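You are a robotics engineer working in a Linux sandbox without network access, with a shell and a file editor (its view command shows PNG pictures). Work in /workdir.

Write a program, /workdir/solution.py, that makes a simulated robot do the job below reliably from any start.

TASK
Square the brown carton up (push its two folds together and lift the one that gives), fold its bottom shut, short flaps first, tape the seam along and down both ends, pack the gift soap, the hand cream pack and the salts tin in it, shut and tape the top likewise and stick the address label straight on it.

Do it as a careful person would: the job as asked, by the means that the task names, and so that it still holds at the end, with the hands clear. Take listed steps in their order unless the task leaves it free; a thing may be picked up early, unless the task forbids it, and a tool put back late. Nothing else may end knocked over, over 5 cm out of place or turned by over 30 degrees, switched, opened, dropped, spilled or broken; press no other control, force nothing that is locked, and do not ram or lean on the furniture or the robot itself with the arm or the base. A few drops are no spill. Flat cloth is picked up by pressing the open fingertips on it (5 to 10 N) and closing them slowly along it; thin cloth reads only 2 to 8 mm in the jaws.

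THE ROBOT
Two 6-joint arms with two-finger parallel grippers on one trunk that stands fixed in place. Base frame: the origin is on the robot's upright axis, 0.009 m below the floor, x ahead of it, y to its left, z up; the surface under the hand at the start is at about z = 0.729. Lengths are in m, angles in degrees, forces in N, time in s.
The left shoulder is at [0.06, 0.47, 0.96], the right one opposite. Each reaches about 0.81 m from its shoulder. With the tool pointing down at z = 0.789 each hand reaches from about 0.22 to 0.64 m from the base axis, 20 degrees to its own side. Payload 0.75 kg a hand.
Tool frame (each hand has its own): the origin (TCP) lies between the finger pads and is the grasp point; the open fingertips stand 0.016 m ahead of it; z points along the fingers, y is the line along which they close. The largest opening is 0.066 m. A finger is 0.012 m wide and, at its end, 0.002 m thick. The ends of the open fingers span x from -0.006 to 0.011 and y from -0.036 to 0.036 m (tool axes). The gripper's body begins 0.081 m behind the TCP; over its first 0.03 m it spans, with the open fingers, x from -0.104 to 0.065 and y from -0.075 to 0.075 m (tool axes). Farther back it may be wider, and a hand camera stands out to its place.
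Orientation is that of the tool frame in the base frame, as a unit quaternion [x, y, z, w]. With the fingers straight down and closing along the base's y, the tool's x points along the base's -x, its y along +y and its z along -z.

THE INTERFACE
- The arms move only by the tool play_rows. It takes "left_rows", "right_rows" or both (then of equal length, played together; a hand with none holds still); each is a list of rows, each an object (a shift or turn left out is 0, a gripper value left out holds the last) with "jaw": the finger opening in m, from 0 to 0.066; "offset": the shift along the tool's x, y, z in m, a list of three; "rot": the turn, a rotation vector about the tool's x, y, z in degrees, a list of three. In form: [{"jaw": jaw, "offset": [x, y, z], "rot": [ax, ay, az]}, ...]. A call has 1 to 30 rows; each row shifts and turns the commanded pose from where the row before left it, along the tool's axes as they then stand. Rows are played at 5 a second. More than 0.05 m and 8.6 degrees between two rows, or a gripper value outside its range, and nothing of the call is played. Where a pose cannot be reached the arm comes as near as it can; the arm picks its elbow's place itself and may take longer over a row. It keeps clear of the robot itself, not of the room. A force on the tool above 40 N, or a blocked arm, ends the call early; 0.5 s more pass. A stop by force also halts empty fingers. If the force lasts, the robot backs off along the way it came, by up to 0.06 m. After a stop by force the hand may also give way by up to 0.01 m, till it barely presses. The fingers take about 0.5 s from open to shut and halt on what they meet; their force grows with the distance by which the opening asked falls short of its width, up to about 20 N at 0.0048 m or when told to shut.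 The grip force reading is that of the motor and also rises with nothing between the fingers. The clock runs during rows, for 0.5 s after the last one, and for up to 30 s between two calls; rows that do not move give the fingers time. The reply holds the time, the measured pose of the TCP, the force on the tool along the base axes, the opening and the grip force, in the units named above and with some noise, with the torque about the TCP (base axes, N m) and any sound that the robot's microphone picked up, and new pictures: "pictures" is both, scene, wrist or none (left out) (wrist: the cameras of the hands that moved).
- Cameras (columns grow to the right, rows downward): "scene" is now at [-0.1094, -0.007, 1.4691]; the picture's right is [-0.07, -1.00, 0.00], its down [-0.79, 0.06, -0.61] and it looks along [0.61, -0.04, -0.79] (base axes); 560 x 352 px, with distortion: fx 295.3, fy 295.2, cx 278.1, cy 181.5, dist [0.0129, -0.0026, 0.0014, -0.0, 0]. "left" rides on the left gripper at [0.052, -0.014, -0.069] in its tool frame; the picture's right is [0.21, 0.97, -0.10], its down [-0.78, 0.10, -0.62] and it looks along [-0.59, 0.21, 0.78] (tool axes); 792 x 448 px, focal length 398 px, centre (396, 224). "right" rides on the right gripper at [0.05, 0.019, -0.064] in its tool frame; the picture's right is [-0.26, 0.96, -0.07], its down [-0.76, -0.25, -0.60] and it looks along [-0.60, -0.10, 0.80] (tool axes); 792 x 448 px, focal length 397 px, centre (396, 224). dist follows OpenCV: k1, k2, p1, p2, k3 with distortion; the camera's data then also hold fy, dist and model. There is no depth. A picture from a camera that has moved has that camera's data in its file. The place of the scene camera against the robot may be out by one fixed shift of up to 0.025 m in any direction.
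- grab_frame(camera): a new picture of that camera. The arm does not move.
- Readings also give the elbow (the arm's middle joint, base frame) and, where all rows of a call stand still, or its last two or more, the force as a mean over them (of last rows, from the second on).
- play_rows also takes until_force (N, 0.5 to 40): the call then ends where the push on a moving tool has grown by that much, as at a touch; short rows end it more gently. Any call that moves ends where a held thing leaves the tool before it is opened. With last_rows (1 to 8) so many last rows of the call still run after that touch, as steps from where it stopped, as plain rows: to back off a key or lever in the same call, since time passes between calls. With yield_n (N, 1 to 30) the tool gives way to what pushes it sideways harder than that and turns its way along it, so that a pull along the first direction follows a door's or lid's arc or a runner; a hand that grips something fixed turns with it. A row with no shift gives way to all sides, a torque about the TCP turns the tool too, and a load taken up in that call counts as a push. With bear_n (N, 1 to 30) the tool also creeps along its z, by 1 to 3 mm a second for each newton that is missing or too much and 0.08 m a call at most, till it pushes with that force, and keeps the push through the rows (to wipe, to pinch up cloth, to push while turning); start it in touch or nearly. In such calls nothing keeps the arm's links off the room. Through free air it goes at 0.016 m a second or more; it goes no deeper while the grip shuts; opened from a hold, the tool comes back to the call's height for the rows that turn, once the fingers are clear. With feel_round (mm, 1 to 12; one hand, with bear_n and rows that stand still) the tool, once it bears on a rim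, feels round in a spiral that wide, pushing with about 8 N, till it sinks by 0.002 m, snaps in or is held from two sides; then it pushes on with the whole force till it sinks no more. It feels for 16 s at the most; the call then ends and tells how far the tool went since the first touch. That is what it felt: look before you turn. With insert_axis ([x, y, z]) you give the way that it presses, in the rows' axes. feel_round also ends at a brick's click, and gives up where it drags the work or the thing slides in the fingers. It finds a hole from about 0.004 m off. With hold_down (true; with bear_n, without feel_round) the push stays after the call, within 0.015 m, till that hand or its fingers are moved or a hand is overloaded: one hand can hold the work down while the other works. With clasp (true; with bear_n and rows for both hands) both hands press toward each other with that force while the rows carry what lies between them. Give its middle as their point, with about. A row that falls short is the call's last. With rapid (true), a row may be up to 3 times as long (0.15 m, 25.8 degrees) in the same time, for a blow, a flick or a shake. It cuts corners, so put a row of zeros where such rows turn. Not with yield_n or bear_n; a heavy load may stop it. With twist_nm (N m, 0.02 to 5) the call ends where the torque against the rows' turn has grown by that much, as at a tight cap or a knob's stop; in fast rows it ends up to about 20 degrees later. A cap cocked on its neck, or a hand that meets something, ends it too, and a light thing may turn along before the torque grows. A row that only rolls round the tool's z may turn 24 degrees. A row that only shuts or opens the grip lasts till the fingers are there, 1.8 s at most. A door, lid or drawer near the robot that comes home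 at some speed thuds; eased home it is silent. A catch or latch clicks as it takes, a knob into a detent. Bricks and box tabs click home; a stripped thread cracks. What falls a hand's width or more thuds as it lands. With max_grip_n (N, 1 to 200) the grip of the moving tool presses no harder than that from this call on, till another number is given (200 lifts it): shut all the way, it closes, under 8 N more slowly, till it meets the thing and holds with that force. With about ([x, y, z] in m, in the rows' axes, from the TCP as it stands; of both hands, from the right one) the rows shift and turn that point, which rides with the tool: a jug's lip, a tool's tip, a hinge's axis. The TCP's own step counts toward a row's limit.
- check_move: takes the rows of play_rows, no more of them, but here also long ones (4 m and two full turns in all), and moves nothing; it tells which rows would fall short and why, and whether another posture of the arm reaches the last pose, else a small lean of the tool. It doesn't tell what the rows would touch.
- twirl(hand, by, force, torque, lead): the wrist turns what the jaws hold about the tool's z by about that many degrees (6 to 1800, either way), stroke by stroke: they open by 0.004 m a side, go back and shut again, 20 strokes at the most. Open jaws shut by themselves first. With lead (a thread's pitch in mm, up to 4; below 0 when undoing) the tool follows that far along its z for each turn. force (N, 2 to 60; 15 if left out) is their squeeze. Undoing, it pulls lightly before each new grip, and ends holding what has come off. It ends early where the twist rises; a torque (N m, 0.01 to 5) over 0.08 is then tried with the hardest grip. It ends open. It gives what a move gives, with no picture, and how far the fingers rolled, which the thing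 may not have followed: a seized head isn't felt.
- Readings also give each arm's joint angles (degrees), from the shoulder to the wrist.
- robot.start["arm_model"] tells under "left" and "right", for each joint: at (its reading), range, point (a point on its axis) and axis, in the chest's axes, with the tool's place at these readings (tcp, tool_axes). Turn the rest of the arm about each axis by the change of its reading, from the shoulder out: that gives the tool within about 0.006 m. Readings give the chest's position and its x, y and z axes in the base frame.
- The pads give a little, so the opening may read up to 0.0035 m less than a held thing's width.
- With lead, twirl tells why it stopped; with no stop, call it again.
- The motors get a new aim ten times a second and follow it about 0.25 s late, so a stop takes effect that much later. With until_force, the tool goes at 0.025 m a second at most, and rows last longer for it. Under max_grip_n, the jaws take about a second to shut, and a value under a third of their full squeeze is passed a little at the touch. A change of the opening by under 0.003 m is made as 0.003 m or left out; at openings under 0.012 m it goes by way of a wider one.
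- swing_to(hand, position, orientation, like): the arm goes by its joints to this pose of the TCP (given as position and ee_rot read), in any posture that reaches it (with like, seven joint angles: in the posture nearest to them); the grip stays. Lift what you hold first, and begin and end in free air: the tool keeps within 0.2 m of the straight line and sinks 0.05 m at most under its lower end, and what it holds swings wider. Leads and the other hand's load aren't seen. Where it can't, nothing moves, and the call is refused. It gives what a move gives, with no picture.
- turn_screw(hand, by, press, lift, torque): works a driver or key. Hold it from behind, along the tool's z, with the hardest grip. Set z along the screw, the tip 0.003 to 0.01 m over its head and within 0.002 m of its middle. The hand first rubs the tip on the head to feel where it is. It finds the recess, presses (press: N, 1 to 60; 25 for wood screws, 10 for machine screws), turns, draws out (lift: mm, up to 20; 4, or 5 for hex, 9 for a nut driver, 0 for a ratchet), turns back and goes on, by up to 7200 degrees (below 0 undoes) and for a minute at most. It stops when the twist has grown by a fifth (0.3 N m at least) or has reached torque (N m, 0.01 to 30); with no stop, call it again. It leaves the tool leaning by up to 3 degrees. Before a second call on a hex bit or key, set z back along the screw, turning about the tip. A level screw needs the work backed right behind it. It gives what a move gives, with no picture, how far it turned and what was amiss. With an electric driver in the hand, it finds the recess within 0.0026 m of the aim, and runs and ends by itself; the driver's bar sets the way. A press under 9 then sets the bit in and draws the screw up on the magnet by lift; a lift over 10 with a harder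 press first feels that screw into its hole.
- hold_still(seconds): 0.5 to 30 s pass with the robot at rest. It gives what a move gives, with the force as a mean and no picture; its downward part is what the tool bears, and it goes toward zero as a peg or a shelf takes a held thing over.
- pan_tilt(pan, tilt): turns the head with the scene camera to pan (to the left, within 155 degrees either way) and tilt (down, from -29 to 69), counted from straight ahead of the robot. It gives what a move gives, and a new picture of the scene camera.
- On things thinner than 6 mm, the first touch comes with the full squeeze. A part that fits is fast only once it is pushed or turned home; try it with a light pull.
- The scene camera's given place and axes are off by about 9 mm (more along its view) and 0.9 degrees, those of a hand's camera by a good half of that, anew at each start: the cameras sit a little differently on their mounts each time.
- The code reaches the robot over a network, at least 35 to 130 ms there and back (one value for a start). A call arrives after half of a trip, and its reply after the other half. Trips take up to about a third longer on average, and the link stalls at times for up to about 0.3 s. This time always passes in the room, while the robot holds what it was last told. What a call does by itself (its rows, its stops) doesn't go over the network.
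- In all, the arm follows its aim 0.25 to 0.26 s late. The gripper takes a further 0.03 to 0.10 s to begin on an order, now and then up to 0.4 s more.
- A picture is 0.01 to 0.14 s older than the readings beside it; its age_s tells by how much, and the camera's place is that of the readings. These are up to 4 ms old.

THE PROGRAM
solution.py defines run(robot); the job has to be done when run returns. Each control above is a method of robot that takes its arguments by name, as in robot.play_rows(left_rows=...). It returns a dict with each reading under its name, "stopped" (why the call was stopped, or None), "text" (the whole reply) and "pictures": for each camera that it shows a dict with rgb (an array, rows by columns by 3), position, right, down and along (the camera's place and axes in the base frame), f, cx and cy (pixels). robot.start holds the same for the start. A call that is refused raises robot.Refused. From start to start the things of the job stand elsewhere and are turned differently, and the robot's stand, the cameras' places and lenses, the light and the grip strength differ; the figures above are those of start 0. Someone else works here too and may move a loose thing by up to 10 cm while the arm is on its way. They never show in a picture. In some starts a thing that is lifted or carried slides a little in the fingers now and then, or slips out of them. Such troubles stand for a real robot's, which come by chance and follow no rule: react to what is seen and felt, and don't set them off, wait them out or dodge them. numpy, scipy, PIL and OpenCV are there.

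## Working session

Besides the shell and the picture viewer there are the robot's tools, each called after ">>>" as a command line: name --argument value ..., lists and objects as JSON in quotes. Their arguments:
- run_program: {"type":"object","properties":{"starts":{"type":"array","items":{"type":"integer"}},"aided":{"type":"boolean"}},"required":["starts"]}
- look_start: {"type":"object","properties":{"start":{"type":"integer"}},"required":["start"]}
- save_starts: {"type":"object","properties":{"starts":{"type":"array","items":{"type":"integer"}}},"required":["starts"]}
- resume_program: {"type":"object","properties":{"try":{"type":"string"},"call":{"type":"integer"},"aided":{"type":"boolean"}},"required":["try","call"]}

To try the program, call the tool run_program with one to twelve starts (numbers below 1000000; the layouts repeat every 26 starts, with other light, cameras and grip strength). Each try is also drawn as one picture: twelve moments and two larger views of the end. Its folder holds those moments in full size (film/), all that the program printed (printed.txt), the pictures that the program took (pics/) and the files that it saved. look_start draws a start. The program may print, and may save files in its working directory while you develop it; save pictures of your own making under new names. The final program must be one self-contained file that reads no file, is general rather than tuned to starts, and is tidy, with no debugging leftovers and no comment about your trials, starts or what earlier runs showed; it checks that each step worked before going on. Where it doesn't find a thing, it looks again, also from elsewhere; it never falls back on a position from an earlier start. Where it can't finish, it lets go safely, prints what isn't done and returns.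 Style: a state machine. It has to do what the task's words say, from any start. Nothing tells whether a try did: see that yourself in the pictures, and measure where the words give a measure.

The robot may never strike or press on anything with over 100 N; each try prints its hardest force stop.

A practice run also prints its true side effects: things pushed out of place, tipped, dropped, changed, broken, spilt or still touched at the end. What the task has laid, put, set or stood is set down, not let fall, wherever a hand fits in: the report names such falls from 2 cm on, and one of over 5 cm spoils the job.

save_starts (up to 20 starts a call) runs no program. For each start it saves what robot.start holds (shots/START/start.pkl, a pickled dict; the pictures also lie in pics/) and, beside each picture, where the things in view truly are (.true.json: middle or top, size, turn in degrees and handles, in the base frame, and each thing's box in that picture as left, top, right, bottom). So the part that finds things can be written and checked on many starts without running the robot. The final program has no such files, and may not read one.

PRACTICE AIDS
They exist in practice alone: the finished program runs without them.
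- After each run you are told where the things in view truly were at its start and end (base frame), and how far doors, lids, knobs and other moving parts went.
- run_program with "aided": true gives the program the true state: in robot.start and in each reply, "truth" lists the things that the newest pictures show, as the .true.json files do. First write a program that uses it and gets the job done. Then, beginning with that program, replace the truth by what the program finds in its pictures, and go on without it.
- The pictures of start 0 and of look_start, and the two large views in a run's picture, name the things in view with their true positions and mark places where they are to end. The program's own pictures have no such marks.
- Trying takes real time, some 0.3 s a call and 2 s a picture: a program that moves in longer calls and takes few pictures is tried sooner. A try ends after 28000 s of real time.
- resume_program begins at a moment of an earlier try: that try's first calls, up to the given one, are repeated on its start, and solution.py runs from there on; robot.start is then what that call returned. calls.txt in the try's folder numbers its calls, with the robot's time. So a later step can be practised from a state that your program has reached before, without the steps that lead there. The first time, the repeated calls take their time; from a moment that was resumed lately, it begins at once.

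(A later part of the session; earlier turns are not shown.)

>>> run_program --starts '[15,20,53,54,55,58,59,60,62,65]' --aided true

```text
start 15: the program ran to its end; ended at 719 s after 539 calls; force stops 0; side effects: none; picture: runs/081_start15/film.png
truly, at the start (base frame, m): brown carton middle [0.483, 0.067, 0.73], turned -94.0 degrees; gift soap middle [0.403, 0.439, 0.748], turned -168.0 degrees; brown carton inside top [0.438, 0.07, 0.807], turned -94.0 degrees; hand cream pack middle [0.458, 0.381, 0.751], turned 23.0 degrees; salts tin middle [0.491, 0.307, 0.755], turned 43.0 degrees; address label middle [0.509, -0.408, 0.812], turned -95.0 degrees; order tray middle [0.451, 0.369, 0.734], turned -153.0 degrees; brown carton left bottom flap middle [0.4, 0.108, 0.737], turned to 0.0 degrees (shut 90.0, open 0.0); brown carton left wall middle [0.485, 0.102, 0.737], turned to 2.0 degrees (shut 90.0, open 0.0); brown carton front bottom flap middle [0.394, 0.073, 0.73], turned to 0.0 degrees (shut 90.0, open 0.0); brown carton back bottom flap middle [0.384, -0.077, 0.74], turned to 0.0 degrees (shut 90.0, open 0.0); brown carton left top flap middle [0.57, 0.096, 0.737], turned to 0.0 degrees (shut 90.0, open 0.0); brown carton back wall middle [0.472, -0.083, 0.74], turned to 178.0 degrees (shut 90.0, open 0.0); brown carton front top flap middle [0.571, 0.061, 0.73], turned to 0.0 degrees (shut 90.0, open 0.0); carton leaflet middle [0.76, 0.364, 0.861], turned -89.0 degrees; brown carton back top flap middle [0.561, -0.089, 0.74], turned to 0.0 degrees (shut 90.0, open 0.0)
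truly, at the end (base frame, m): brown carton middle [0.403, 0.076, 0.781], turned -24.0 degrees; gift soap middle [0.403, 0.439, 0.748], turned -168.0 degrees; brown carton inside top [0.373, 0.006, 0.736], turned -24.0 degrees; hand cream pack middle [0.458, 0.381, 0.751], turned 23.0 degrees; salts tin middle [0.493, 0.304, 0.755], turned 47.0 degrees; address label middle [0.509, -0.452, 0.812], turned -86.0 degrees; brown carton front top flap middle [0.403, 0.076, 0.87], turned to 0.8 degrees (shut 90.0, open 0.0); brown carton left top flap middle [0.274, 0.049, 0.866], turned to 1.2 degrees (shut 90.0, open 0.0); brown carton left wall middle [0.273, 0.049, 0.781], turned to 87.4 degrees (shut 90.0, open 0.0); brown carton back top flap middle [0.348, -0.066, 0.87], turned to 0.8 degrees (shut 90.0, open 0.0); brown carton right top flap middle [0.478, -0.04, 0.866], turned to -0.2 degrees (shut 90.0, open 0.0); order tray middle [0.451, 0.369, 0.734], turned -153.0 degrees; brown carton front bottom flap middle [0.388, 0.041, 0.731], turned to 90.3 degrees (shut 90.0, open 0.0); brown carton right wall middle [0.478, -0.04, 0.781], turned to 87.4 degrees (shut 90.0, open 0.0); brown carton back wall middle [0.348, -0.067, 0.781], turned to 92.6 degrees (shut 90.0, open 0.0); brown carton back bottom flap middle [0.363, -0.032, 0.731], turned to 90.2 degrees (shut 90.0, open 0.0)
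truly, parts that move: brown carton left bottom flap turns from 90 (shut) to 0 (open) degrees: 0 at the start, 0 to 146 on the way, 90 at the end; brown carton left wall turns from 90 (shut) to 0 (open) degrees: 2 at the start, 2 to 135 on the way, 87.4 at the end; brown carton front bottom flap turns from 90 (shut) to 0 (open) degrees: 0 at the start, 0 to 90.3 on the way, 90.3 at the end; brown carton back bottom flap turns from 90 (shut) to 0 (open) degrees: 0 at the start, -5.7 to 90.3 on the way, 90.2 at the end; brown carton left top flap turns from 90 (shut) to 0 (open) degrees: 0 at the start, 0 to 2.2 on the way, 1.2 at the end; brown carton back wall turns from 90 (shut) to 0 (open) degrees: 178 at the start, 45 to 178 on the way, 92.6 at the end; brown carton front top flap turns from 90 (shut) to 0 (open) degrees: 0 at the start, 0 to 1.8 on the way, 0.8 at the end; brown carton back top flap turns from 90 (shut) to 0 (open) degrees: 0 at the start, -1.1 to 2.1 on the way, 0.8 at the end
square_up: the carton does not open between the fingers
square_up: the carton does not open between the fingers
square_up: the carton does not open between the fingers
take_good: stopped in row 6 (left hand): the held thing left the tool; the commanded pose is now the measured one
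put_good: the salts tin has slipped out of the fingers

start 20: the program ran to its end; ended at 1316 s after 978 calls; force stops 0; side effects: none; picture: runs/081_start20/film.png
truly, at the start (base frame, m): brown carton middle [0.414, 0.068, 0.715], turned -76.0 degrees; gift soap middle [0.548, 0.294, 0.734], turned -82.0 degrees; brown carton inside top [0.371, 0.057, 0.792], turned -76.0 degrees; hand cream pack middle [0.461, 0.318, 0.734], turned -78.0 degrees; salts tin middle [0.387, 0.282, 0.74], turned -113.0 degrees; address label middle [0.481, -0.449, 0.796], turned -87.0 degrees; brown carton left wall middle [0.406, 0.102, 0.721], turned to 2.0 degrees (shut 90.0, open 0.0); brown carton back bottom flap middle [0.363, -0.099, 0.724], turned to 0.0 degrees (shut 90.0, open 0.0); brown carton left bottom flap middle [0.323, 0.082, 0.721], turned to 0.0 degrees (shut 90.0, open 0.0); brown carton front bottom flap middle [0.328, 0.047, 0.715], turned to 0.0 degrees (shut 90.0, open 0.0); order tray middle [0.463, 0.302, 0.719], turned 93.0 degrees; brown carton left top flap middle [0.488, 0.122, 0.721], turned to 0.0 degrees (shut 90.0, open 0.0); brown carton back wall middle [0.449, -0.078, 0.724], turned to 178.0 degrees (shut 90.0, open 0.0); brown carton front top flap middle [0.5, 0.089, 0.715], turned to 0.0 degrees (shut 90.0, open 0.0); brown carton back top flap middle [0.536, -0.057, 0.724], turned to 0.0 degrees (shut 90.0, open 0.0); red tape gun middle [0.467, -0.304, 0.75], turned 3.0 degrees
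truly, at the end (base frame, m): brown carton middle [0.421, 0.056, 0.766], turned -25.0 degrees; address label middle [0.384, -0.049, 0.818], turned -113.0 degrees; brown carton back top flap middle [0.377, -0.051, 0.816], turned to 90.2 degrees (shut 90.0, open 0.0); red tape gun middle [0.473, -0.301, 0.75], turned 6.0 degrees; brown carton back wall middle [0.361, -0.086, 0.765], turned to 92.6 degrees (shut 90.0, open 0.0); brown carton left top flap middle [0.325, 0.018, 0.812], turned to 89.9 degrees (shut 90.0, open 0.0); brown carton front top flap middle [0.405, 0.021, 0.816], turned to 90.2 degrees (shut 90.0, open 0.0); order tray middle [0.463, 0.302, 0.719], turned 93.0 degrees; tape board middle [0.472, -0.38, 0.717], turned -87.0 degrees; brown carton right top flap middle [0.457, -0.048, 0.812], turned to 89.9 degrees (shut 90.0, open 0.0); label feeder middle [0.507, -0.448, 0.759], turned -87.0 degrees; brown carton left wall middle [0.29, 0.033, 0.766], turned to 87.4 degrees (shut 90.0, open 0.0); brown carton right wall middle [0.492, -0.063, 0.766], turned to 87.4 degrees (shut 90.0, open 0.0); brown carton back bottom flap middle [0.377, -0.051, 0.715], turned to 90.0 degrees (shut 90.0, open 0.0)
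truly, parts that move: brown carton left wall turns from 90 (shut) to 0 (open) degrees: 2 at the start, 2 to 135 on the way, 87.4 at the end; brown carton back bottom flap turns from 90 (shut) to 0 (open) degrees: 0 at the start, -5.5 to 90.3 on the way, 90 at the end; brown carton left bottom flap turns from 90 (shut) to 0 (open) degrees: 0 at the start, 0 to 145 on the way, 89.8 at the end; brown carton front bottom flap turns from 90 (shut) to 0 (open) degrees: 0 at the start, -0.1 to 90.3 on the way, 90 at the end; brown carton left top flap turns from 90 (shut) to 0 (open) degrees: 0 at the start, 0 to 128.3 on the way, 89.9 at the end; brown carton back wall turns from 90 (shut) to 0 (open) degrees: 178 at the start, 45 to 178 on the way, 92.6 at the end; brown carton front top flap turns from 90 (shut) to 0 (open) degrees: 0 at the start, 0 to 90.3 on the way, 90.2 at the end; brown carton back top flap turns from 90 (shut) to 0 (open) degrees: 0 at the start, -1.4 to 90.3 on the way, 90.2 at the end

start 53: the program ran to its end; ended at 1146 s after 850 calls; force stops 0; side effects: none; picture: runs/081_start53/film.png
truly, at the start (base frame, m): brown carton middle [0.419, 0.038, 0.722], turned -95.0 degrees; gift soap middle [0.273, 0.364, 0.741], turned 58.0 degrees; brown carton inside top [0.375, 0.042, 0.799], turned -95.0 degrees; hand cream pack middle [0.344, 0.342, 0.744], turned -108.0 degrees; salts tin middle [0.418, 0.321, 0.748], turned 140.0 degrees; address label middle [0.447, -0.451, 0.804], turned -88.0 degrees; brown carton back bottom flap middle [0.319, -0.104, 0.731], turned to 0.0 degrees (shut 90.0, open 0.0); brown carton back wall middle [0.407, -0.111, 0.731], turned to 178.0 degrees (shut 90.0, open 0.0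); brown carton back top flap middle [0.496, -0.118, 0.731], turned to 0.0 degrees (shut 90.0, open 0.0); brown carton front bottom flap middle [0.331, 0.045, 0.722], turned to 0.0 degrees (shut 90.0, open 0.0); brown carton left bottom flap middle [0.338, 0.08, 0.729], turned to 0.0 degrees (shut 90.0, open 0.0); order tray middle [0.355, 0.344, 0.726], turned -114.0 degrees; brown carton left wall middle [0.422, 0.073, 0.729], turned to 2.0 degrees (shut 90.0, open 0.0); red tape gun middle [0.436, -0.306, 0.757], turned 2.0 degrees; brown carton front top flap middle [0.508, 0.031, 0.722], turned to 0.0 degrees (shut 90.0, open 0.0); brown carton left top flap middle [0.507, 0.067, 0.729], turned to 0.0 degrees (shut 90.0, open 0.0)
truly, at the end (base frame, m): brown carton middle [0.426, 0.059, 0.773], turned -25.0 degrees; address label middle [0.39, -0.042, 0.825], turned -117.0 degrees; red tape gun middle [0.431, -0.31, 0.757], turned 0.0 degrees; order tray middle [0.355, 0.344, 0.726], turned -114.0 degrees; brown carton back top flap middle [0.382, -0.048, 0.823], turned to 90.1 degrees (shut 90.0, open 0.0); brown carton left top flap middle [0.33, 0.021, 0.82], turned to 89.9 degrees (shut 90.0, open 0.0); brown carton back wall middle [0.366, -0.083, 0.773], turned to 92.4 degrees (shut 90.0, open 0.0); brown carton front top flap middle [0.409, 0.024, 0.823], turned to 90.2 degrees (shut 90.0, open 0.0); tape board middle [0.44, -0.381, 0.724], turned -88.0 degrees; label feeder middle [0.473, -0.45, 0.766], turned -88.0 degrees; brown carton left wall middle [0.294, 0.036, 0.773], turned to 87.6 degrees (shut 90.0, open 0.0); brown carton right top flap middle [0.462, -0.045, 0.82], turned to 89.9 degrees (shut 90.0, open 0.0); brown carton right wall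 middle [0.497, -0.06, 0.773], turned to 87.6 degrees (shut 90.0, open 0.0); brown carton back bottom flap middle [0.382, -0.048, 0.722], turned to 90.0 degrees (shut 90.0, open 0.0); carton leaflet middle [0.697, 0.324, 0.853], turned -83.0 degrees
truly, parts that move: brown carton back bottom flap turns from 90 (shut) to 0 (open) degrees: 0 at the start, -3.5 to 90.3 on the way, 90 at the end; brown carton back wall turns from 90 (shut) to 0 (open) degrees: 178 at the start, 45 to 178 on the way, 92.4 at the end; brown carton back top flap turns from 90 (shut) to 0 (open) degrees: 0 at the start, -3.1 to 90.2 on the way, 90.1 at the end; brown carton front bottom flap turns from 90 (shut) to 0 (open) degrees: 0 at the start, -0.2 to 90.4 on the way, 90 at the end; brown carton left bottom flap turns from 90 (shut) to 0 (open) degrees: 0 at the start, 0 to 143.9 on the way, 89.8 at the end; brown carton left wall turns from 90 (shut) to 0 (open) degrees: 2 at the start, 2 to 135 on the way, 87.6 at the end; brown carton front top flap turns from 90 (shut) to 0 (open) degrees: 0 at the start, 0 to 90.3 on the way, 90.2 at the end; brown carton left top flap turns from 90 (shut) to 0 (open) degrees: 0 at the start, 0 to 126.8 on the way, 89.9 at the end

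start 54: the program ran to its end; ended at 1209 s after 870 calls; force stops 0; side effects: none; picture: runs/081_start54/film.png
truly, at the start (base frame, m): gift soap middle [0.53, 0.278, 0.745], turned 168.0 degrees; brown carton inside top [0.395, 0.089, 0.803], turned -108.0 degrees; hand cream pack middle [0.46, 0.292, 0.745], turned -97.0 degrees; salts tin middle [0.393, 0.302, 0.751], turned -108.0 degrees; address label middle [0.436, -0.504, 0.808], turned -89.0 degrees; brown carton back wall middle [0.391, -0.067, 0.736], turned to 178.0 degrees (shut 90.0, open 0.0); brown carton back bottom flap middle [0.306, -0.04, 0.736], turned to 0.0 degrees (shut 90.0, open 0.0); brown carton back top flap middle [0.475, -0.095, 0.736], turned to 0.0 degrees (shut 90.0, open 0.0); brown carton left bottom flap middle [0.367, 0.135, 0.733], turned to 0.0 degrees (shut 90.0, open 0.0); brown carton front bottom flap middle [0.353, 0.103, 0.727], turned to 0.0 degrees (shut 90.0, open 0.0); brown carton left wall middle [0.448, 0.109, 0.733], turned to 2.0 degrees (shut 90.0, open 0.0); order tray middle [0.457, 0.289, 0.731], turned 82.0 degrees; brown carton front top flap middle [0.522, 0.048, 0.727], turned to 0.0 degrees (shut 90.0, open 0.0); brown carton left top flap middle [0.529, 0.082, 0.733], turned to 0.0 degrees (shut 90.0, open 0.0); red tape gun middle [0.428, -0.358, 0.762], turned 1.0 degrees; carton leaflet middle [0.73, 0.271, 0.857], turned -92.0 degrees
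truly, at the end (base frame, m): brown carton middle [0.425, 0.059, 0.777], turned -26.0 degrees; address label middle [0.385, -0.051, 0.83], turned -114.0 degrees; red tape gun middle [0.425, -0.354, 0.762], turned 3.0 degrees; brown carton left top flap middle [0.329, 0.023, 0.824], turned to 89.9 degrees (shut 90.0, open 0.0); brown carton back top flap middle [0.38, -0.047, 0.828], turned to 90.2 degrees (shut 90.0, open 0.0); brown carton front top flap middle [0.408, 0.025, 0.828], turned to 90.2 degrees (shut 90.0, open 0.0); order tray middle [0.457, 0.289, 0.731], turned 82.0 degrees; brown carton back wall middle [0.363, -0.082, 0.777], turned to 92.6 degrees (shut 90.0, open 0.0); brown carton left wall middle [0.294, 0.038, 0.777], turned to 87.4 degrees (shut 90.0, open 0.0); tape board middle [0.431, -0.434, 0.729], turned -89.0 degrees; brown carton right top flap middle [0.46, -0.045, 0.824], turned to 89.9 degrees (shut 90.0, open 0.0); label feeder middle [0.462, -0.503, 0.77], turned -89.0 degrees; brown carton right wall middle [0.495, -0.06, 0.777], turned to 87.4 degrees (shut 90.0, open 0.0); brown carton back bottom flap middle [0.38, -0.047, 0.727], turned to 90.0 degrees (shut 90.0, open 0.0)
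truly, parts that move: brown carton back wall turns from 90 (shut) to 0 (open) degrees: 178 at the start, 45 to 178 on the way, 92.6 at the end; brown carton back bottom flap turns from 90 (shut) to 0 (open) degrees: 0 at the start, -4.3 to 90.3 on the way, 90 at the end; brown carton back top flap turns from 90 (shut) to 0 (open) degrees: 0 at the start, -0.7 to 90.3 on the way, 90.2 at the end; brown carton left bottom flap turns from 90 (shut) to 0 (open) degrees: 0 at the start, 0 to 143.9 on the way, 89.8 at the end; brown carton front bottom flap turns from 90 (shut) to 0 (open) degrees: 0 at the start, 0 to 90.3 on the way, 90 at the end; brown carton left wall turns from 90 (shut) to 0 (open) degrees: 2 at the start, 2 to 135 on the way, 87.4 at the end; brown carton front top flap turns from 90 (shut) to 0 (open) degrees: 0 at the start, -0.7 to 90.3 on the way, 90.2 at the end; brown carton left top flap turns from 90 (shut) to 0 (open) degrees: 0 at the start, 0 to 124.7 on the way, 89.9 at the end
square_up: the carton does not open between the fingers

start 55: the program ran to its end; ended at 1286 s after 930 calls; force stops 1, the hardest at 40 N; side effects: none; picture: runs/081_start55/film.png
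truly, at the start (base frame, m): brown carton middle [0.4, 0.085, 0.726], turned -79.0 degrees; gift soap middle [0.499, 0.449, 0.744], turned -167.0 degrees; brown carton inside top [0.357, 0.077, 0.803], turned -79.0 degrees; hand cream pack middle [0.502, 0.371, 0.746], turned -11.0 degrees; salts tin middle [0.494, 0.311, 0.751], turned 159.0 degrees; address label middle [0.439, -0.412, 0.808], turned -84.0 degrees; brown carton back bottom flap middle [0.341, -0.079, 0.735], turned to 0.0 degrees (shut 90.0, open 0.0); brown carton back wall middle [0.429, -0.062, 0.735], turned to 178.0 degrees (shut 90.0, open 0.0); brown carton front bottom flap middle [0.313, 0.068, 0.726], turned to 0.0 degrees (shut 90.0, open 0.0); brown carton left bottom flap middle [0.31, 0.104, 0.733], turned to 0.0 degrees (shut 90.0, open 0.0); brown carton left wall middle [0.394, 0.12, 0.733], turned to 2.0 degrees (shut 90.0, open 0.0); brown carton back top flap middle [0.516, -0.045, 0.735], turned to 0.0 degrees (shut 90.0, open 0.0); order tray middle [0.502, 0.373, 0.73], turned 172.0 degrees; brown carton left top flap middle [0.477, 0.136, 0.733], turned to 0.0 degrees (shut 90.0, open 0.0); brown carton front top flap middle [0.488, 0.102, 0.726], turned to 0.0 degrees (shut 90.0, open 0.0); red tape gun middle [0.417, -0.268, 0.761], turned 6.0 degrees
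truly, at the end (base frame, m): brown carton middle [0.418, 0.056, 0.777], turned -23.0 degrees; address label middle [0.386, -0.049, 0.83], turned -113.0 degrees; brown carton left top flap middle [0.324, 0.014, 0.824], turned to 89.7 degrees (shut 90.0, open 0.0); red tape gun middle [0.449, -0.25, 0.761], turned 4.0 degrees; label feeder middle [0.465, -0.409, 0.77], turned -84.0 degrees; brown carton back top flap middle [0.379, -0.053, 0.828], turned to 89.8 degrees (shut 90.0, open 0.0); brown carton front top flap middle [0.403, 0.021, 0.828], turned to 90.0 degrees (shut 90.0, open 0.0); tape board middle [0.426, -0.343, 0.728], turned -84.0 degrees; brown carton back wall middle [0.364, -0.088, 0.777], turned to 92.6 degrees (shut 90.0, open 0.0); brown carton left wall middle [0.288, 0.027, 0.777], turned to 87.4 degrees (shut 90.0, open 0.0); brown carton right top flap middle [0.458, -0.046, 0.824], turned to 89.7 degrees (shut 90.0, open 0.0); order tray middle [0.502, 0.373, 0.73], turned 172.0 degrees; brown carton right wall middle [0.494, -0.06, 0.777], turned to 87.4 degrees (shut 90.0, open 0.0); brown carton back bottom flap middle [0.379, -0.053, 0.726], turned to 90.0 degrees (shut 90.0, open 0.0)
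truly, parts that move: brown carton back bottom flap turns from 90 (shut) to 0 (open) degrees: 0 at the start, -3.7 to 90.3 on the way, 90 at the end; brown carton back wall turns from 90 (shut) to 0 (open) degrees: 178 at the start, 45 to 178 on the way, 92.6 at the end; brown carton front bottom flap turns from 90 (shut) to 0 (open) degrees: 0 at the start, -0.1 to 90.3 on the way, 90 at the end; brown carton left bottom flap turns from 90 (shut) to 0 (open) degrees: 0 at the start, 0 to 144.8 on the way, 89.7 at the end; brown carton left wall turns from 90 (shut) to 0 (open) degrees: 2 at the start, 2 to 135 on the way, 87.4 at the end; brown carton back top flap turns from 90 (shut) to 0 (open) degrees: 0 at the start, -1.4 to 90.3 on the way, 89.8 at the end; brown carton left top flap turns from 90 (shut) to 0 (open) degrees: 0 at the start, 0 to 127.9 on the way, 89.7 at the end; brown carton front top flap turns from 90 (shut) to 0 (open) degrees: 0 at the start, 0 to 90.1 on the way, 90 at the end
square_up: the carton does not open between the fingers
take_gun: stopped in row 3 (right hand): the force on the tool passed its limit at 40 N (the readings are from after the stop); the commanded pose is now the measured one
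take_gun: stopped in row 7 (right hand): the held thing left the tool; the commanded pose is now the measured one
take_gun: row 1 steps farther than a row can; nothing moved

start 58: the program ran to its end; ended at 757 s after 594 calls; force stops 0; side effects: parcel right is still touched; parcel front bottom is still touched; picture: runs/081_start58/film.png
truly, at the start (base frame, m): brown carton middle [0.425, 0.067, 0.725], turned -88.0 degrees; gift soap middle [0.527, 0.392, 0.745], turned -29.0 degrees; brown carton inside top [0.38, 0.066, 0.802], turned -88.0 degrees; hand cream pack middle [0.502, 0.33, 0.747], turned -36.0 degrees; salts tin middle [0.436, 0.286, 0.751], turned -50.0 degrees; address label middle [0.47, -0.418, 0.806], turned -86.0 degrees; brown carton back bottom flap middle [0.341, -0.085, 0.734], turned to 0.0 degrees (shut 90.0, open 0.0); brown carton back wall middle [0.429, -0.082, 0.734], turned to 178.0 degrees (shut 90.0, open 0.0); brown carton front bottom flap middle [0.336, 0.065, 0.725], turned to 0.0 degrees (shut 90.0, open 0.0); brown carton left bottom flap middle [0.339, 0.1, 0.732], turned to 0.0 degrees (shut 90.0, open 0.0); brown carton left wall middle [0.424, 0.102, 0.732], turned to 2.0 degrees (shut 90.0, open 0.0); brown carton back top flap middle [0.518, -0.08, 0.734], turned to 0.0 degrees (shut 90.0, open 0.0); brown carton front top flap middle [0.513, 0.07, 0.725], turned to 0.0 degrees (shut 90.0, open 0.0); brown carton left top flap middle [0.509, 0.105, 0.732], turned to 0.0 degrees (shut 90.0, open 0.0); order tray middle [0.496, 0.343, 0.73], turned 134.0 degrees; red tape gun middle [0.453, -0.273, 0.76], turned 4.0 degrees
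truly, at the end (base frame, m): brown carton middle [0.331, 0.093, 0.85], turned 164.0 degrees; gift soap middle [0.527, 0.392, 0.745], turned -29.0 degrees; brown carton inside top [0.31, 0.019, 0.894], turned 164.0 degrees; hand cream pack middle [0.502, 0.33, 0.747], turned -36.0 degrees; salts tin middle [0.436, 0.286, 0.751], turned -50.0 degrees; address label middle [0.47, -0.418, 0.806], turned -86.0 degrees; brown carton left bottom flap middle [0.378, 0.001, 0.897], turned to 89.7 degrees (shut 90.0, open 0.0); brown carton left wall middle [0.414, -0.011, 0.85], turned to 87.5 degrees (shut 90.0, open 0.0); brown carton front bottom flap middle [0.321, 0.056, 0.901], turned to 89.7 degrees (shut 90.0, open 0.0); red tape gun middle [0.277, 0.039, 0.932], turned -72.0 degrees; brown carton back bottom flap middle [0.293, -0.016, 0.901], turned to 89.7 degrees (shut 90.0, open 0.0); brown carton left top flap middle [0.414, -0.011, 0.765], turned to 1.2 degrees (shut 90.0, open 0.0); brown carton back wall middle [0.283, -0.053, 0.85], turned to 92.5 degrees (shut 90.0, open 0.0); tape board middle [0.46, -0.348, 0.727], turned -86.0 degrees; brown carton right bottom flap middle [0.236, 0.039, 0.896], turned to 90.8 degrees (shut 90.0, open 0.0); label feeder middle [0.496, -0.416, 0.769], turned -86.0 degrees
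truly, parts that move: brown carton back bottom flap turns from 90 (shut) to 0 (open) degrees: 0 at the start, -5.1 to 90.3 on the way, 89.7 at the end; brown carton back wall turns from 90 (shut) to 0 (open) degrees: 178 at the start, 45 to 178 on the way, 92.5 at the end; brown carton front bottom flap turns from 90 (shut) to 0 (open) degrees: 0 at the start, 0 to 90.3 on the way, 89.7 at the end; brown carton left bottom flap turns from 90 (shut) to 0 (open) degrees: 0 at the start, 0 to 145.8 on the way, 89.7 at the end; brown carton left wall turns from 90 (shut) to 0 (open) degrees: 2 at the start, 2 to 135 on the way, 87.5 at the end; brown carton back top flap turns from 90 (shut) to 0 (open) degrees: 0 at the start, -1.9 to 1.7 on the way, 0.7 at the end; brown carton front top flap turns from 90 (shut) to 0 (open) degrees: 0 at the start, -0.4 to 1.1 on the way, -0.3 at the end; brown carton left top flap turns from 90 (shut) to 0 (open) degrees: 0 at the start, 0 to 2.3 on the way, 1.2 at the end
take_gun: stopped in row 6 (right hand): the held thing left the tool; the commanded pose is now the measured one
tape: stopped in row 3 (right hand): the held thing left the tool; the commanded pose is now the measured one
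take_gun: the tape gun is not to be seen
take_gun: the tape gun is not to be seen
take_gun: the tape gun is not to be seen

start 59: the program ran to its end; ended at 1021 s after 731 calls; force stops 0; side effects: parcel gun is still touched; picture: runs/081_start59/film.png
truly, at the start (base frame, m): brown carton middle [0.464, 0.043, 0.718], turned -86.0 degrees; gift soap middle [0.418, 0.24, 0.737], turned -161.0 degrees; brown carton inside top [0.42, 0.04, 0.795], turned -86.0 degrees; hand cream pack middle [0.37, 0.306, 0.738], turned -147.0 degrees; salts tin middle [0.331, 0.404, 0.743], turned -54.0 degrees; address label middle [0.542, -0.439, 0.8], turned -86.0 degrees; order tray middle [0.38, 0.323, 0.723], turned 22.0 degrees; brown carton left bottom flap middle [0.377, 0.072, 0.725], turned to 0.0 degrees (shut 90.0, open 0.0); brown carton left wall middle [0.462, 0.078, 0.725], turned to 2.0 degrees (shut 90.0, open 0.0); brown carton front bottom flap middle [0.376, 0.037, 0.718], turned to 0.0 degrees (shut 90.0, open 0.0); brown carton left top flap middle [0.547, 0.083, 0.725], turned to 0.0 degrees (shut 90.0, open 0.0); brown carton back bottom flap middle [0.386, -0.113, 0.728], turned to 0.0 degrees (shut 90.0, open 0.0); brown carton front top flap middle [0.553, 0.049, 0.718], turned to 0.0 degrees (shut 90.0, open 0.0); carton leaflet middle [0.704, 0.289, 0.849], turned -85.0 degrees; brown carton back wall middle [0.474, -0.107, 0.728], turned to 178.0 degrees (shut 90.0, open 0.0); brown carton back top flap middle [0.563, -0.101, 0.728], turned to 0.0 degrees (shut 90.0, open 0.0)
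truly, at the end (base frame, m): brown carton middle [0.418, 0.057, 0.769], turned -26.0 degrees; address label middle [0.542, -0.439, 0.8], turned -86.0 degrees; red tape gun middle [0.519, -0.293, 1.095], turned 11.0 degrees; label feeder middle [0.568, -0.437, 0.762], turned -86.0 degrees; tape board middle [0.531, -0.37, 0.721], turned -86.0 degrees; brown carton right top flap middle [0.453, -0.047, 0.816], turned to 90.0 degrees (shut 90.0, open 0.0); brown carton back top flap middle [0.374, -0.05, 0.82], turned to 90.2 degrees (shut 90.0, open 0.0); brown carton right wall middle [0.488, -0.062, 0.769], turned to 87.4 degrees (shut 90.0, open 0.0); brown carton back wall middle [0.357, -0.084, 0.769], turned to 92.6 degrees (shut 90.0, open 0.0); brown carton front top flap middle [0.401, 0.023, 0.82], turned to 90.3 degrees (shut 90.0, open 0.0)
truly, parts that move: brown carton left bottom flap turns from 90 (shut) to 0 (open) degrees: 0 at the start, 0 to 145.3 on the way, 89.8 at the end; brown carton left wall turns from 90 (shut) to 0 (open) degrees: 2 at the start, 2 to 135 on the way, 87.4 at the end; brown carton front bottom flap turns from 90 (shut) to 0 (open) degrees: 0 at the start, 0 to 90.3 on the way, 90 at the end; brown carton left top flap turns from 90 (shut) to 0 (open) degrees: 0 at the start, 0 to 126.5 on the way, 90 at the end; brown carton back bottom flap turns from 90 (shut) to 0 (open) degrees: 0 at the start, -4.9 to 90.3 on the way, 90 at the end; brown carton front top flap turns from 90 (shut) to 0 (open) degrees: 0 at the start, 0 to 90.3 on the way, 90.3 at the end; brown carton back wall turns from 90 (shut) to 0 (open) degrees: 178 at the start, 45 to 178 on the way, 92.6 at the end; brown carton back top flap turns from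 90 (shut) to 0 (open) degrees: 0 at the start, -3.2 to 90.3 on the way, 90.2 at the end
return_gun: it found no way there; nothing moved
return_gun: it found no way there; nothing moved
return_gun: it found no way there; nothing moved
return_gun: it found no way there; nothing moved
return_gun: the left arm cannot reach [0.391 0.292 1.348]

start 60: the program ran to its end; ended at 1136 s after 830 calls; force stops 0; side effects: none; picture: runs/081_start60/film.png
truly, at the start (base frame, m): brown carton middle [0.4, 0.066, 0.721], turned -102.0 degrees; gift soap middle [0.569, 0.361, 0.741], turned -28.0 degrees; brown carton inside top [0.356, 0.076, 0.798], turned -102.0 degrees; hand cream pack middle [0.489, 0.373, 0.742], turned -104.0 degrees; salts tin middle [0.412, 0.334, 0.748], turned 90.0 degrees; address label middle [0.424, -0.439, 0.803], turned -97.0 degrees; brown carton back wall middle [0.368, -0.08, 0.73], turned to 178.0 degrees (shut 90.0, open 0.0); brown carton back bottom flap middle [0.281, -0.061, 0.73], turned to 0.0 degrees (shut 90.0, open 0.0); brown carton back top flap middle [0.454, -0.099, 0.73], turned to 0.0 degrees (shut 90.0, open 0.0); order tray middle [0.491, 0.369, 0.725], turned 95.0 degrees; brown carton front bottom flap middle [0.313, 0.085, 0.721], turned to 0.0 degrees (shut 90.0, open 0.0); brown carton left bottom flap middle [0.324, 0.118, 0.728], turned to 0.0 degrees (shut 90.0, open 0.0); brown carton left wall middle [0.407, 0.1, 0.728], turned to 2.0 degrees (shut 90.0, open 0.0); brown carton front top flap middle [0.486, 0.047, 0.721], turned to 0.0 degrees (shut 90.0, open 0.0); red tape gun middle [0.435, -0.294, 0.757], turned -7.0 degrees; brown carton left top flap middle [0.49, 0.082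, 0.728], turned to 0.0 degrees (shut 90.0, open 0.0)
truly, at the end (base frame, m): brown carton middle [0.424, 0.053, 0.772], turned -26.0 degrees; address label middle [0.388, -0.05, 0.825], turned -117.0 degrees; red tape gun middle [0.431, -0.292, 0.757], turned -4.0 degrees; brown carton back top flap middle [0.38, -0.054, 0.823], turned to 90.2 degrees (shut 90.0, open 0.0); label feeder middle [0.45, -0.442, 0.765], turned -97.0 degrees; tape board middle [0.428, -0.369, 0.724], turned -97.0 degrees; brown carton left top flap middle [0.328, 0.016, 0.819], turned to 89.9 degrees (shut 90.0, open 0.0); brown carton back wall middle [0.364, -0.088, 0.772], turned to 92.6 degrees (shut 90.0, open 0.0); brown carton front top flap middle [0.408, 0.019, 0.823], turned to 90.2 degrees (shut 90.0, open 0.0); brown carton left wall middle [0.293, 0.031, 0.772], turned to 87.4 degrees (shut 90.0, open 0.0); brown carton right top flap middle [0.46, -0.051, 0.819], turned to 89.9 degrees (shut 90.0, open 0.0); order tray middle [0.491, 0.369, 0.725], turned 95.0 degrees; brown carton right wall middle [0.495, -0.066, 0.772], turned to 87.4 degrees (shut 90.0, open 0.0); brown carton back bottom flap middle [0.38, -0.054, 0.721], turned to 90.0 degrees (shut 90.0, open 0.0)
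truly, parts that move: brown carton back wall turns from 90 (shut) to 0 (open) degrees: 178 at the start, 45 to 178 on the way, 92.6 at the end; brown carton back bottom flap turns from 90 (shut) to 0 (open) degrees: 0 at the start, -6.5 to 90.3 on the way, 90 at the end; brown carton back top flap turns from 90 (shut) to 0 (open) degrees: 0 at the start, -2.7 to 90.3 on the way, 90.2 at the end; brown carton front bottom flap turns from 90 (shut) to 0 (open) degrees: 0 at the start, -0.2 to 90.3 on the way, 90 at the end; brown carton left bottom flap turns from 90 (shut) to 0 (open) degrees: 0 at the start, 0 to 143.9 on the way, 89.8 at the end; brown carton left wall turns from 90 (shut) to 0 (open) degrees: 2 at the start, 2 to 135 on the way, 87.4 at the end; brown carton front top flap turns from 90 (shut) to 0 (open) degrees: 0 at the start, 0 to 90.3 on the way, 90.2 at the end; brown carton left top flap turns from 90 (shut) to 0 (open) degrees: 0 at the start, 0 to 126.1 on the way, 89.9 at the end

start 62: the program ran to its end; ended at 1129 s after 812 calls; force stops 0; side effects: none; picture: runs/081_start62/film.png
truly, at the start (base frame, m): brown carton middle [0.465, 0.023, 0.726], turned -103.0 degrees; gift soap middle [0.503, 0.253, 0.746], turned -4.0 degrees; brown carton inside top [0.421, 0.033, 0.803], turned -103.0 degrees; hand cream pack middle [0.469, 0.314, 0.745], turned -165.0 degrees; salts tin middle [0.455, 0.402, 0.753], turned -43.0 degrees; address label middle [0.472, -0.461, 0.808], turned -104.0 degrees; brown carton back bottom flap middle [0.344, -0.103, 0.735], turned to 0.0 degrees (shut 90.0, open 0.0); brown carton back wall middle [0.43, -0.123, 0.735], turned to 178.0 degrees (shut 90.0, open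 0.0); brown carton left bottom flap middle [0.39, 0.076, 0.733], turned to 0.0 degrees (shut 90.0, open 0.0); brown carton front bottom flap middle [0.378, 0.043, 0.726], turned to 0.0 degrees (shut 90.0, open 0.0); brown carton left wall middle [0.473, 0.057, 0.733], turned to 2.0 degrees (shut 90.0, open 0.0); brown carton back top flap middle [0.517, -0.143, 0.735], turned to 0.0 degrees (shut 90.0, open 0.0); order tray middle [0.492, 0.318, 0.73], turned 22.0 degrees; brown carton front top flap middle [0.551, 0.003, 0.726], turned to 0.0 degrees (shut 90.0, open 0.0); brown carton left top flap middle [0.555, 0.038, 0.733], turned to 0.0 degrees (shut 90.0, open 0.0); red tape gun middle [0.502, -0.319, 0.761], turned -14.0 degrees
truly, at the end (base frame, m): brown carton middle [0.418, 0.058, 0.777], turned -24.0 degrees; address label middle [0.383, -0.047, 0.829], turned -114.0 degrees; brown carton left top flap middle [0.323, 0.019, 0.824], turned to 89.9 degrees (shut 90.0, open 0.0); brown carton front top flap middle [0.402, 0.024, 0.827], turned to 90.2 degrees (shut 90.0, open 0.0); brown carton back top flap middle [0.377, -0.049, 0.827], turned to 90.2 degrees (shut 90.0, open 0.0); brown carton left wall middle [0.287, 0.033, 0.777], turned to 87.4 degrees (shut 90.0, open 0.0); brown carton back wall middle [0.361, -0.084, 0.777], turned to 92.6 degrees (shut 90.0, open 0.0); order tray middle [0.492, 0.318, 0.73], turned 22.0 degrees; red tape gun middle [0.503, -0.316, 0.761], turned -14.0 degrees; brown carton right top flap middle [0.456, -0.045, 0.824], turned to 89.9 degrees (shut 90.0, open 0.0); tape board middle [0.484, -0.392, 0.728], turned -104.0 degrees; label feeder middle [0.497, -0.468, 0.77], turned -105.0 degrees; brown carton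 right wall middle [0.491, -0.059, 0.777], turned to 87.4 degrees (shut 90.0, open 0.0)
truly, parts that move: brown carton back bottom flap turns from 90 (shut) to 0 (open) degrees: 0 at the start, -6 to 90.3 on the way, 90 at the end; brown carton back wall turns from 90 (shut) to 0 (open) degrees: 178 at the start, 45 to 178 on the way, 92.6 at the end; brown carton left bottom flap turns from 90 (shut) to 0 (open) degrees: 0 at the start, 0 to 145.8 on the way, 89.8 at the end; brown carton front bottom flap turns from 90 (shut) to 0 (open) degrees: 0 at the start, 0 to 90.3 on the way, 90 at the end; brown carton left wall turns from 90 (shut) to 0 (open) degrees: 2 at the start, 2 to 135 on the way, 87.4 at the end; brown carton back top flap turns from 90 (shut) to 0 (open) degrees: 0 at the start, -2.9 to 90.3 on the way, 90.2 at the end; brown carton front top flap turns from 90 (shut) to 0 (open) degrees: 0 at the start, 0 to 90.3 on the way, 90.2 at the end; brown carton left top flap turns from 90 (shut) to 0 (open) degrees: 0 at the start, 0 to 125.1 on the way, 89.9 at the end

start 65: the program ran to its end; ended at 1136 s after 848 calls; force stops 0; side effects: none; picture: runs/081_start65/film.png
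truly, at the start (base frame, m): brown carton middle [0.406, -0.008, 0.726], turned -100.0 degrees; gift soap middle [0.371, 0.337, 0.746], turned 76.0 degrees; brown carton inside top [0.362, 0.0, 0.803], turned -100.0 degrees; hand cream pack middle [0.445, 0.309, 0.745], turned 51.0 degrees; salts tin middle [0.497, 0.264, 0.752], turned -7.0 degrees; address label middle [0.395, -0.5, 0.807], turned -101.0 degrees; brown carton back bottom flap middle [0.292, -0.139, 0.735], turned to 0.0 degrees (shut 90.0, open 0.0); brown carton back wall middle [0.379, -0.155, 0.735], turned to 178.0 degrees (shut 90.0, open 0.0); order tray middle [0.438, 0.285, 0.73], turned -125.0 degrees; brown carton front bottom flap middle [0.319, 0.008, 0.726], turned to 0.0 degrees (shut 90.0, open 0.0); brown carton back top flap middle [0.466, -0.171, 0.735], turned to 0.0 degrees (shut 90.0, open 0.0); brown carton left bottom flap middle [0.329, 0.042, 0.732], turned to 0.0 degrees (shut 90.0, open 0.0); brown carton left wall middle [0.412, 0.027, 0.732], turned to 2.0 degrees (shut 90.0, open 0.0); brown carton front top flap middle [0.493, -0.024, 0.726], turned to 0.0 degrees (shut 90.0, open 0.0); brown carton left top flap middle [0.496, 0.012, 0.732], turned to 0.0 degrees (shut 90.0, open 0.0); carton leaflet middle [0.726, 0.239, 0.857], turned -94.0 degrees
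truly, at the end (base frame, m): address label middle [0.388, -0.063, 0.829], turned -114.0 degrees; red tape gun middle [0.417, -0.358, 0.761], turned -10.0 degrees; brown carton back top flap middle [0.382, -0.066, 0.827], turned to 90.2 degrees (shut 90.0, open 0.0); brown carton left top flap middle [0.329, 0.003, 0.823], turned to 89.9 degrees (shut 90.0, open 0.0); order tray middle [0.437, 0.285, 0.73], turned -125.0 degrees; brown carton back wall middle [0.366, -0.1, 0.776], turned to 92.6 degrees (shut 90.0, open 0.0); brown carton front top flap middle [0.409, 0.007, 0.827], turned to 90.2 degrees (shut 90.0, open 0.0); tape board middle [0.404, -0.43, 0.728], turned -101.0 degrees; label feeder middle [0.42, -0.505, 0.77], turned -101.0 degrees; brown carton left wall middle [0.294, 0.018, 0.777], turned to 87.4 degrees (shut 90.0, open 0.0); brown carton right top flap middle [0.461, -0.062, 0.823], turned to 89.9 degrees (shut 90.0, open 0.0); brown carton right wall middle [0.497, -0.077, 0.777], turned to 87.4 degrees (shut 90.0, open 0.0)
truly, parts that move: brown carton back bottom flap turns from 90 (shut) to 0 (open) degrees: 0 at the start, -3.9 to 90.3 on the way, 90 at the end; brown carton back wall turns from 90 (shut) to 0 (open) degrees: 178 at the start, 45 to 178 on the way, 92.6 at the end; brown carton front bottom flap turns from 90 (shut) to 0 (open) degrees: 0 at the start, 0 to 90.3 on the way, 90 at the end; brown carton back top flap turns from 90 (shut) to 0 (open) degrees: 0 at the start, -1 to 90.3 on the way, 90.2 at the end; brown carton left bottom flap turns from 90 (shut) to 0 (open) degrees: 0 at the start, 0 to 144.3 on the way, 89.8 at the end; brown carton left wall turns from 90 (shut) to 0 (open) degrees: 2 at the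 start, 2 to 135 on the way, 87.4 at the end; brown carton front top flap turns from 90 (shut) to 0 (open) degrees: 0 at the start, 0 to 90.3 on the way, 90.2 at the end; brown carton left top flap turns from 90 (shut) to 0 (open) degrees: 0 at the start, 0 to 125.8 on the way, 89.9 at the end
```

```bash
cd /workdir; ./sm.py 81
```

```text
#15(15) put_good {'make_room': 5, 'square_up': 3, 'review': 3} sup c 0.62 g 0.83 b 0.66 goods 0.77 lab - held 0.64 bare [0.0]
    [111]  square_up Trouble('the carton does not open between the fingers')
    [157]  square_up Trouble('the carton does not open between the fingers')
    [193]  square_up Trouble('the carton does not open between the fingers')
    [531]  take_good move play Trouble('stopped in row 6 (left hand): the held thing left the tool; the commanded pose is now the measured one')
    [539]  put_good check_held Trouble('the salts tin has slipped out of the fingers')
#20(20) tidy_up {'make_room': 1, 'take_gun': 1, 'tape': 1, 'return_gun': 1, 'check_tape': 1} sup c 0.58 g 0.80 b 0.66 goods 0.72 lab 0.76 held 0.60 bare [0.0, 0.03, 0.0] end 8,-34,2 yaw 2 tilt 0 z 2,2 391,-15,7
#53(1) tidy_up {'make_room': 1} sup c 0.57 g 0.70 b 0.64 goods 0.53 lab 0.85 held 0.55 bare [0.0, 0.0] end 3,-37,11 yaw -2 tilt 0 z 11,12 396,-
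#54(2) tidy_up {'make_room': 2, 'square_up': 1, 'review': 1} sup c 0.55 g 0.82 b 0.63 goods 0.62 lab 0.80 held 0.56 bare [0.0, 0.0] end 9,-39,1 yaw 2 tilt 0 z 0,1 394,-11,7
    [111]  square_up Trouble('the carton does not open between the fingers')
#55(3) tidy_up {'make_room': 3, 'square_up': 1, 'review': 1, 'take_gun': 5} sup c 0.64 g 0.82 b 0.76 goods 0.78 lab 0.92 held 0.62 bare [0.0, 0.0] end 9,-32,3 yaw -0 tilt 2 z 2,4 391,-16,
    [111]  square_up Trouble('the carton does not open between the fingers')
    [643]  take_gun grip_gun move play Trouble('stopped in row 3 (right hand): the force on the tool passed its limit at 40 N (the readings are from after the stop); the commanded 
    [671]  take_gun move play Trouble('stopped in row 7 (right hand): the held thing left the tool; the commanded pose is now the measured one')
    [683]  take_gun stand_back glide play call Trouble('row 1 steps farther than a row can; nothing moved')
#58(6) take_gun {'make_room': 1, 'take_gun': 8} sup c 0.50 g 0.78 b 0.64 goods 0.62 lab - held 0.38 bare [0.03]
    [261]  take_gun move play Trouble('stopped in row 6 (right hand): the held thing left the tool; the commanded pose is now the measured one')
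    [564]  tape roll move play Trouble('stopped in row 3 (right hand): the held thing left the tool; the commanded pose is now the measured one')
    [574]  take_gun grip_gun see_gun Trouble('the tape gun is not to be seen')
    [584]  take_gun grip_gun see_gun Trouble('the tape gun is not to be seen')
    [594]  take_gun grip_gun see_gun Trouble('the tape gun is not to be seen')Traceback (most recent call last):
  File "/workdir/./sm.py", line 12, in <module>
    print('#%d(%d)' % (s, s % 26), states[-1], dict(extra) or '', 'sup c', mn(last('] seen')), 'g', mn(sup('gun')), 'b', mn(sup('board')), 'goods', mn(sup('tin') + sup('soap') + sup('pack')), 'lab', mn(sup('label')),
                                                                                                       ~~~^^^^^^^
  File "/workdir/./sm.py", line 10, in <lambda>
    sup = lambda name: [float(re.findall(r' (\d\.\d\d)', l)[0]) for l in L if 'found' in l and name in l]
                              ~~~~~~~~~~~~~~~~~~~~~~~~~~~~~^^^
IndexError: list index out of range
```

```bash
cd /workdir; sed -i "s/if 'found' in l and name in l/if '] found' in l and name in l/" sm.py; ./sm.py 81 | sed -n '/^#59/,$p' | cut -c1-150; for r in 15 54 55; do echo "-- $r"; ./lg 81:$r 90 | awk '$1>79 && $1<240' | grep -E "settle|a(2|8|17|26) |shift" | head -$([ $r = 15 ] && echo 30 || echo 8) | cut -d' ' -f2- | sed -E 's/ F .*//' | tr '\n' '|'; echo; done
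```

```text
#59(7) return_gun {'make_room': 1, 'return_gun': 4} sup c 0.60 g 0.83 b 0.80 goods 0.69 lab - held 0.59 bare [0.0]
    [702]  return_gun glide swing call Trouble('it found no way there; nothing moved')
    [710]  return_gun glide swing call Trouble('it found no way there; nothing moved')
    [718]  return_gun glide swing call Trouble('it found no way there; nothing moved')
    [726]  return_gun glide swing call Trouble('it found no way there; nothing moved')
    [731]  return_gun move play plan posture Trouble('the left arm cannot reach [0.391 0.292 1.348]')
#60(8) tidy_up {'make_room': 1} sup c 0.61 g 0.83 b 0.77 goods 0.67 lab 0.79 held 0.56 bare [0.0, 0.0] end 8,-32,3 yaw -2 tilt 0 z 2,3 394,-17,
#62(10) tidy_up {'make_room': 1} sup c 0.60 g 0.81 b 0.68 goods 0.71 lab 0.89 held 0.59 bare [0.0, 0.0] end 7,-33,1 yaw 1 tilt 0 z 1,2 389,-13,7
#65(13) tidy_up {'make_room': 1} sup c 0.59 g 0.87 b 0.67 goods 0.76 lab 0.91 held 0.39 bare [0.0, 0.0] end 6,-34,3 yaw 1 tilt 0 z 3,3 395,-29,7
-- 15
seen 432,3,737 y88 t0 a2 err -0,0,-2 -0,0,0 0.77|shift -10,5,0 88|seen 432,2,737 y88 t0 a2 err -1,-0,-2 -0,0,0 0.76|seen 432,3,739 y88 t0 a2 err -0,-0,-0 -0,-0,0 0.62|settle l p 451,166,759 e -0.1,0.6,-0.4 r -0,-0,0|settle r p 425,-161,763 e -0.6,-1.1,-2.2 r -0,0,0|a2 422,5,735 y87 t0 a2 span 369|a8 415,-14,736 y88 t1 a2 span 317|a2 414,-15,735 y88 t0 a2 span 328|seen 421,-17,738 y87 t0 a2 err -1,-0,-1 -1,-0,0 0.75|seen 421,-17,737 y87 t0 a2 err -1,0,-2 -0,-0,0 0.76|shift 0,25,0 87|seen 421,6,738 y88 t0 a2 err -1,0,-1 -0,-0,0 0.76|shift 0,0,0 88|seen 421,6,738 y88 t0 a2 err -0,0,-1 -1,-0,0 0.75|seen 419,6,741 y88 t0 a2 err -3,1,2 -0,-0,0 0.64|settle l p 440,169,760 e -0.6,-0.0,0.7 r -0,-0,0|settle r p 415,-157,766 e 0.1,-0.2,0.3 r -0,0,-0|a2 411,-11,735 y91 t0 a2 span 332|a8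 401,-28,737 y90 t1 a2 span 291|a2 401,-28,735 y89 t0 a2 span 325|seen 408,-30,738 y89 t0 a2 err -1,0,-1 -0,0,0 0.77|seen 408,-30,738 y89 t0 a2 err -1,0,-1 -0,-0,0 0.77|shift 10,40,0 89|seen 408,-30,737 y89 t0 a2 err -1,-0,-2 -0,-0,0 0.75|seen 405,-30,742 y89 t0 a2 err -3,-0,2 -0,-0,0 0.62|settle l p 423,135,758 e -0.6,1.9,-2.0 r 0,0,0|settle r p 404,-195,765 e -0.7,-1.9,-0.4 r -0,0,-0|a2 401,-28,735 y89 t0 a2 span 354|a8 382,-68,738 y91 t1 a2 span 284|
-- 54
seen 420,-9,731 y87 t0 a2 err -1,-1,-0 -0,-0,0 0.74|shift 0,0,0 87|seen 420,-8,731 y87 t0 a2 err -1,-1,-1 -0,-0,0 0.74|seen 420,-9,732 y87 t0 a2 err -1,-1,-0 0,-0,0 0.60|settle l p 441,155,752 e -1.9,0.4,-0.2 r -0,0,-0|settle r p 409,-172,758 e -1.6,-1.2,-0.6 r -0,0,0|a2 418,-24,731 y89 t0 a2 span 333|a8 416,-41,731 y91 t0 a2 span 293|
-- 55
seen 416,31,730 y90 t0 a2 err -1,-0,-1 0,0,0 0.81|shift 0,0,0 90|seen 416,31,730 y90 t0 a2 err -1,-0,-1 0,0,0 0.80|seen 417,31,730 y90 t0 a2 err 0,0,-0 0,0,0 0.64|settle l p 429,196,750 e -0.4,1.3,-1.4 r 0,0,0|settle r p 414,-132,755 e -1.1,-0.1,-1.9 r 0,0,0|a2 413,13,731 y91 t1 a2 span 334|a8 411,0,731 y92 t0 a2 span 294|
```

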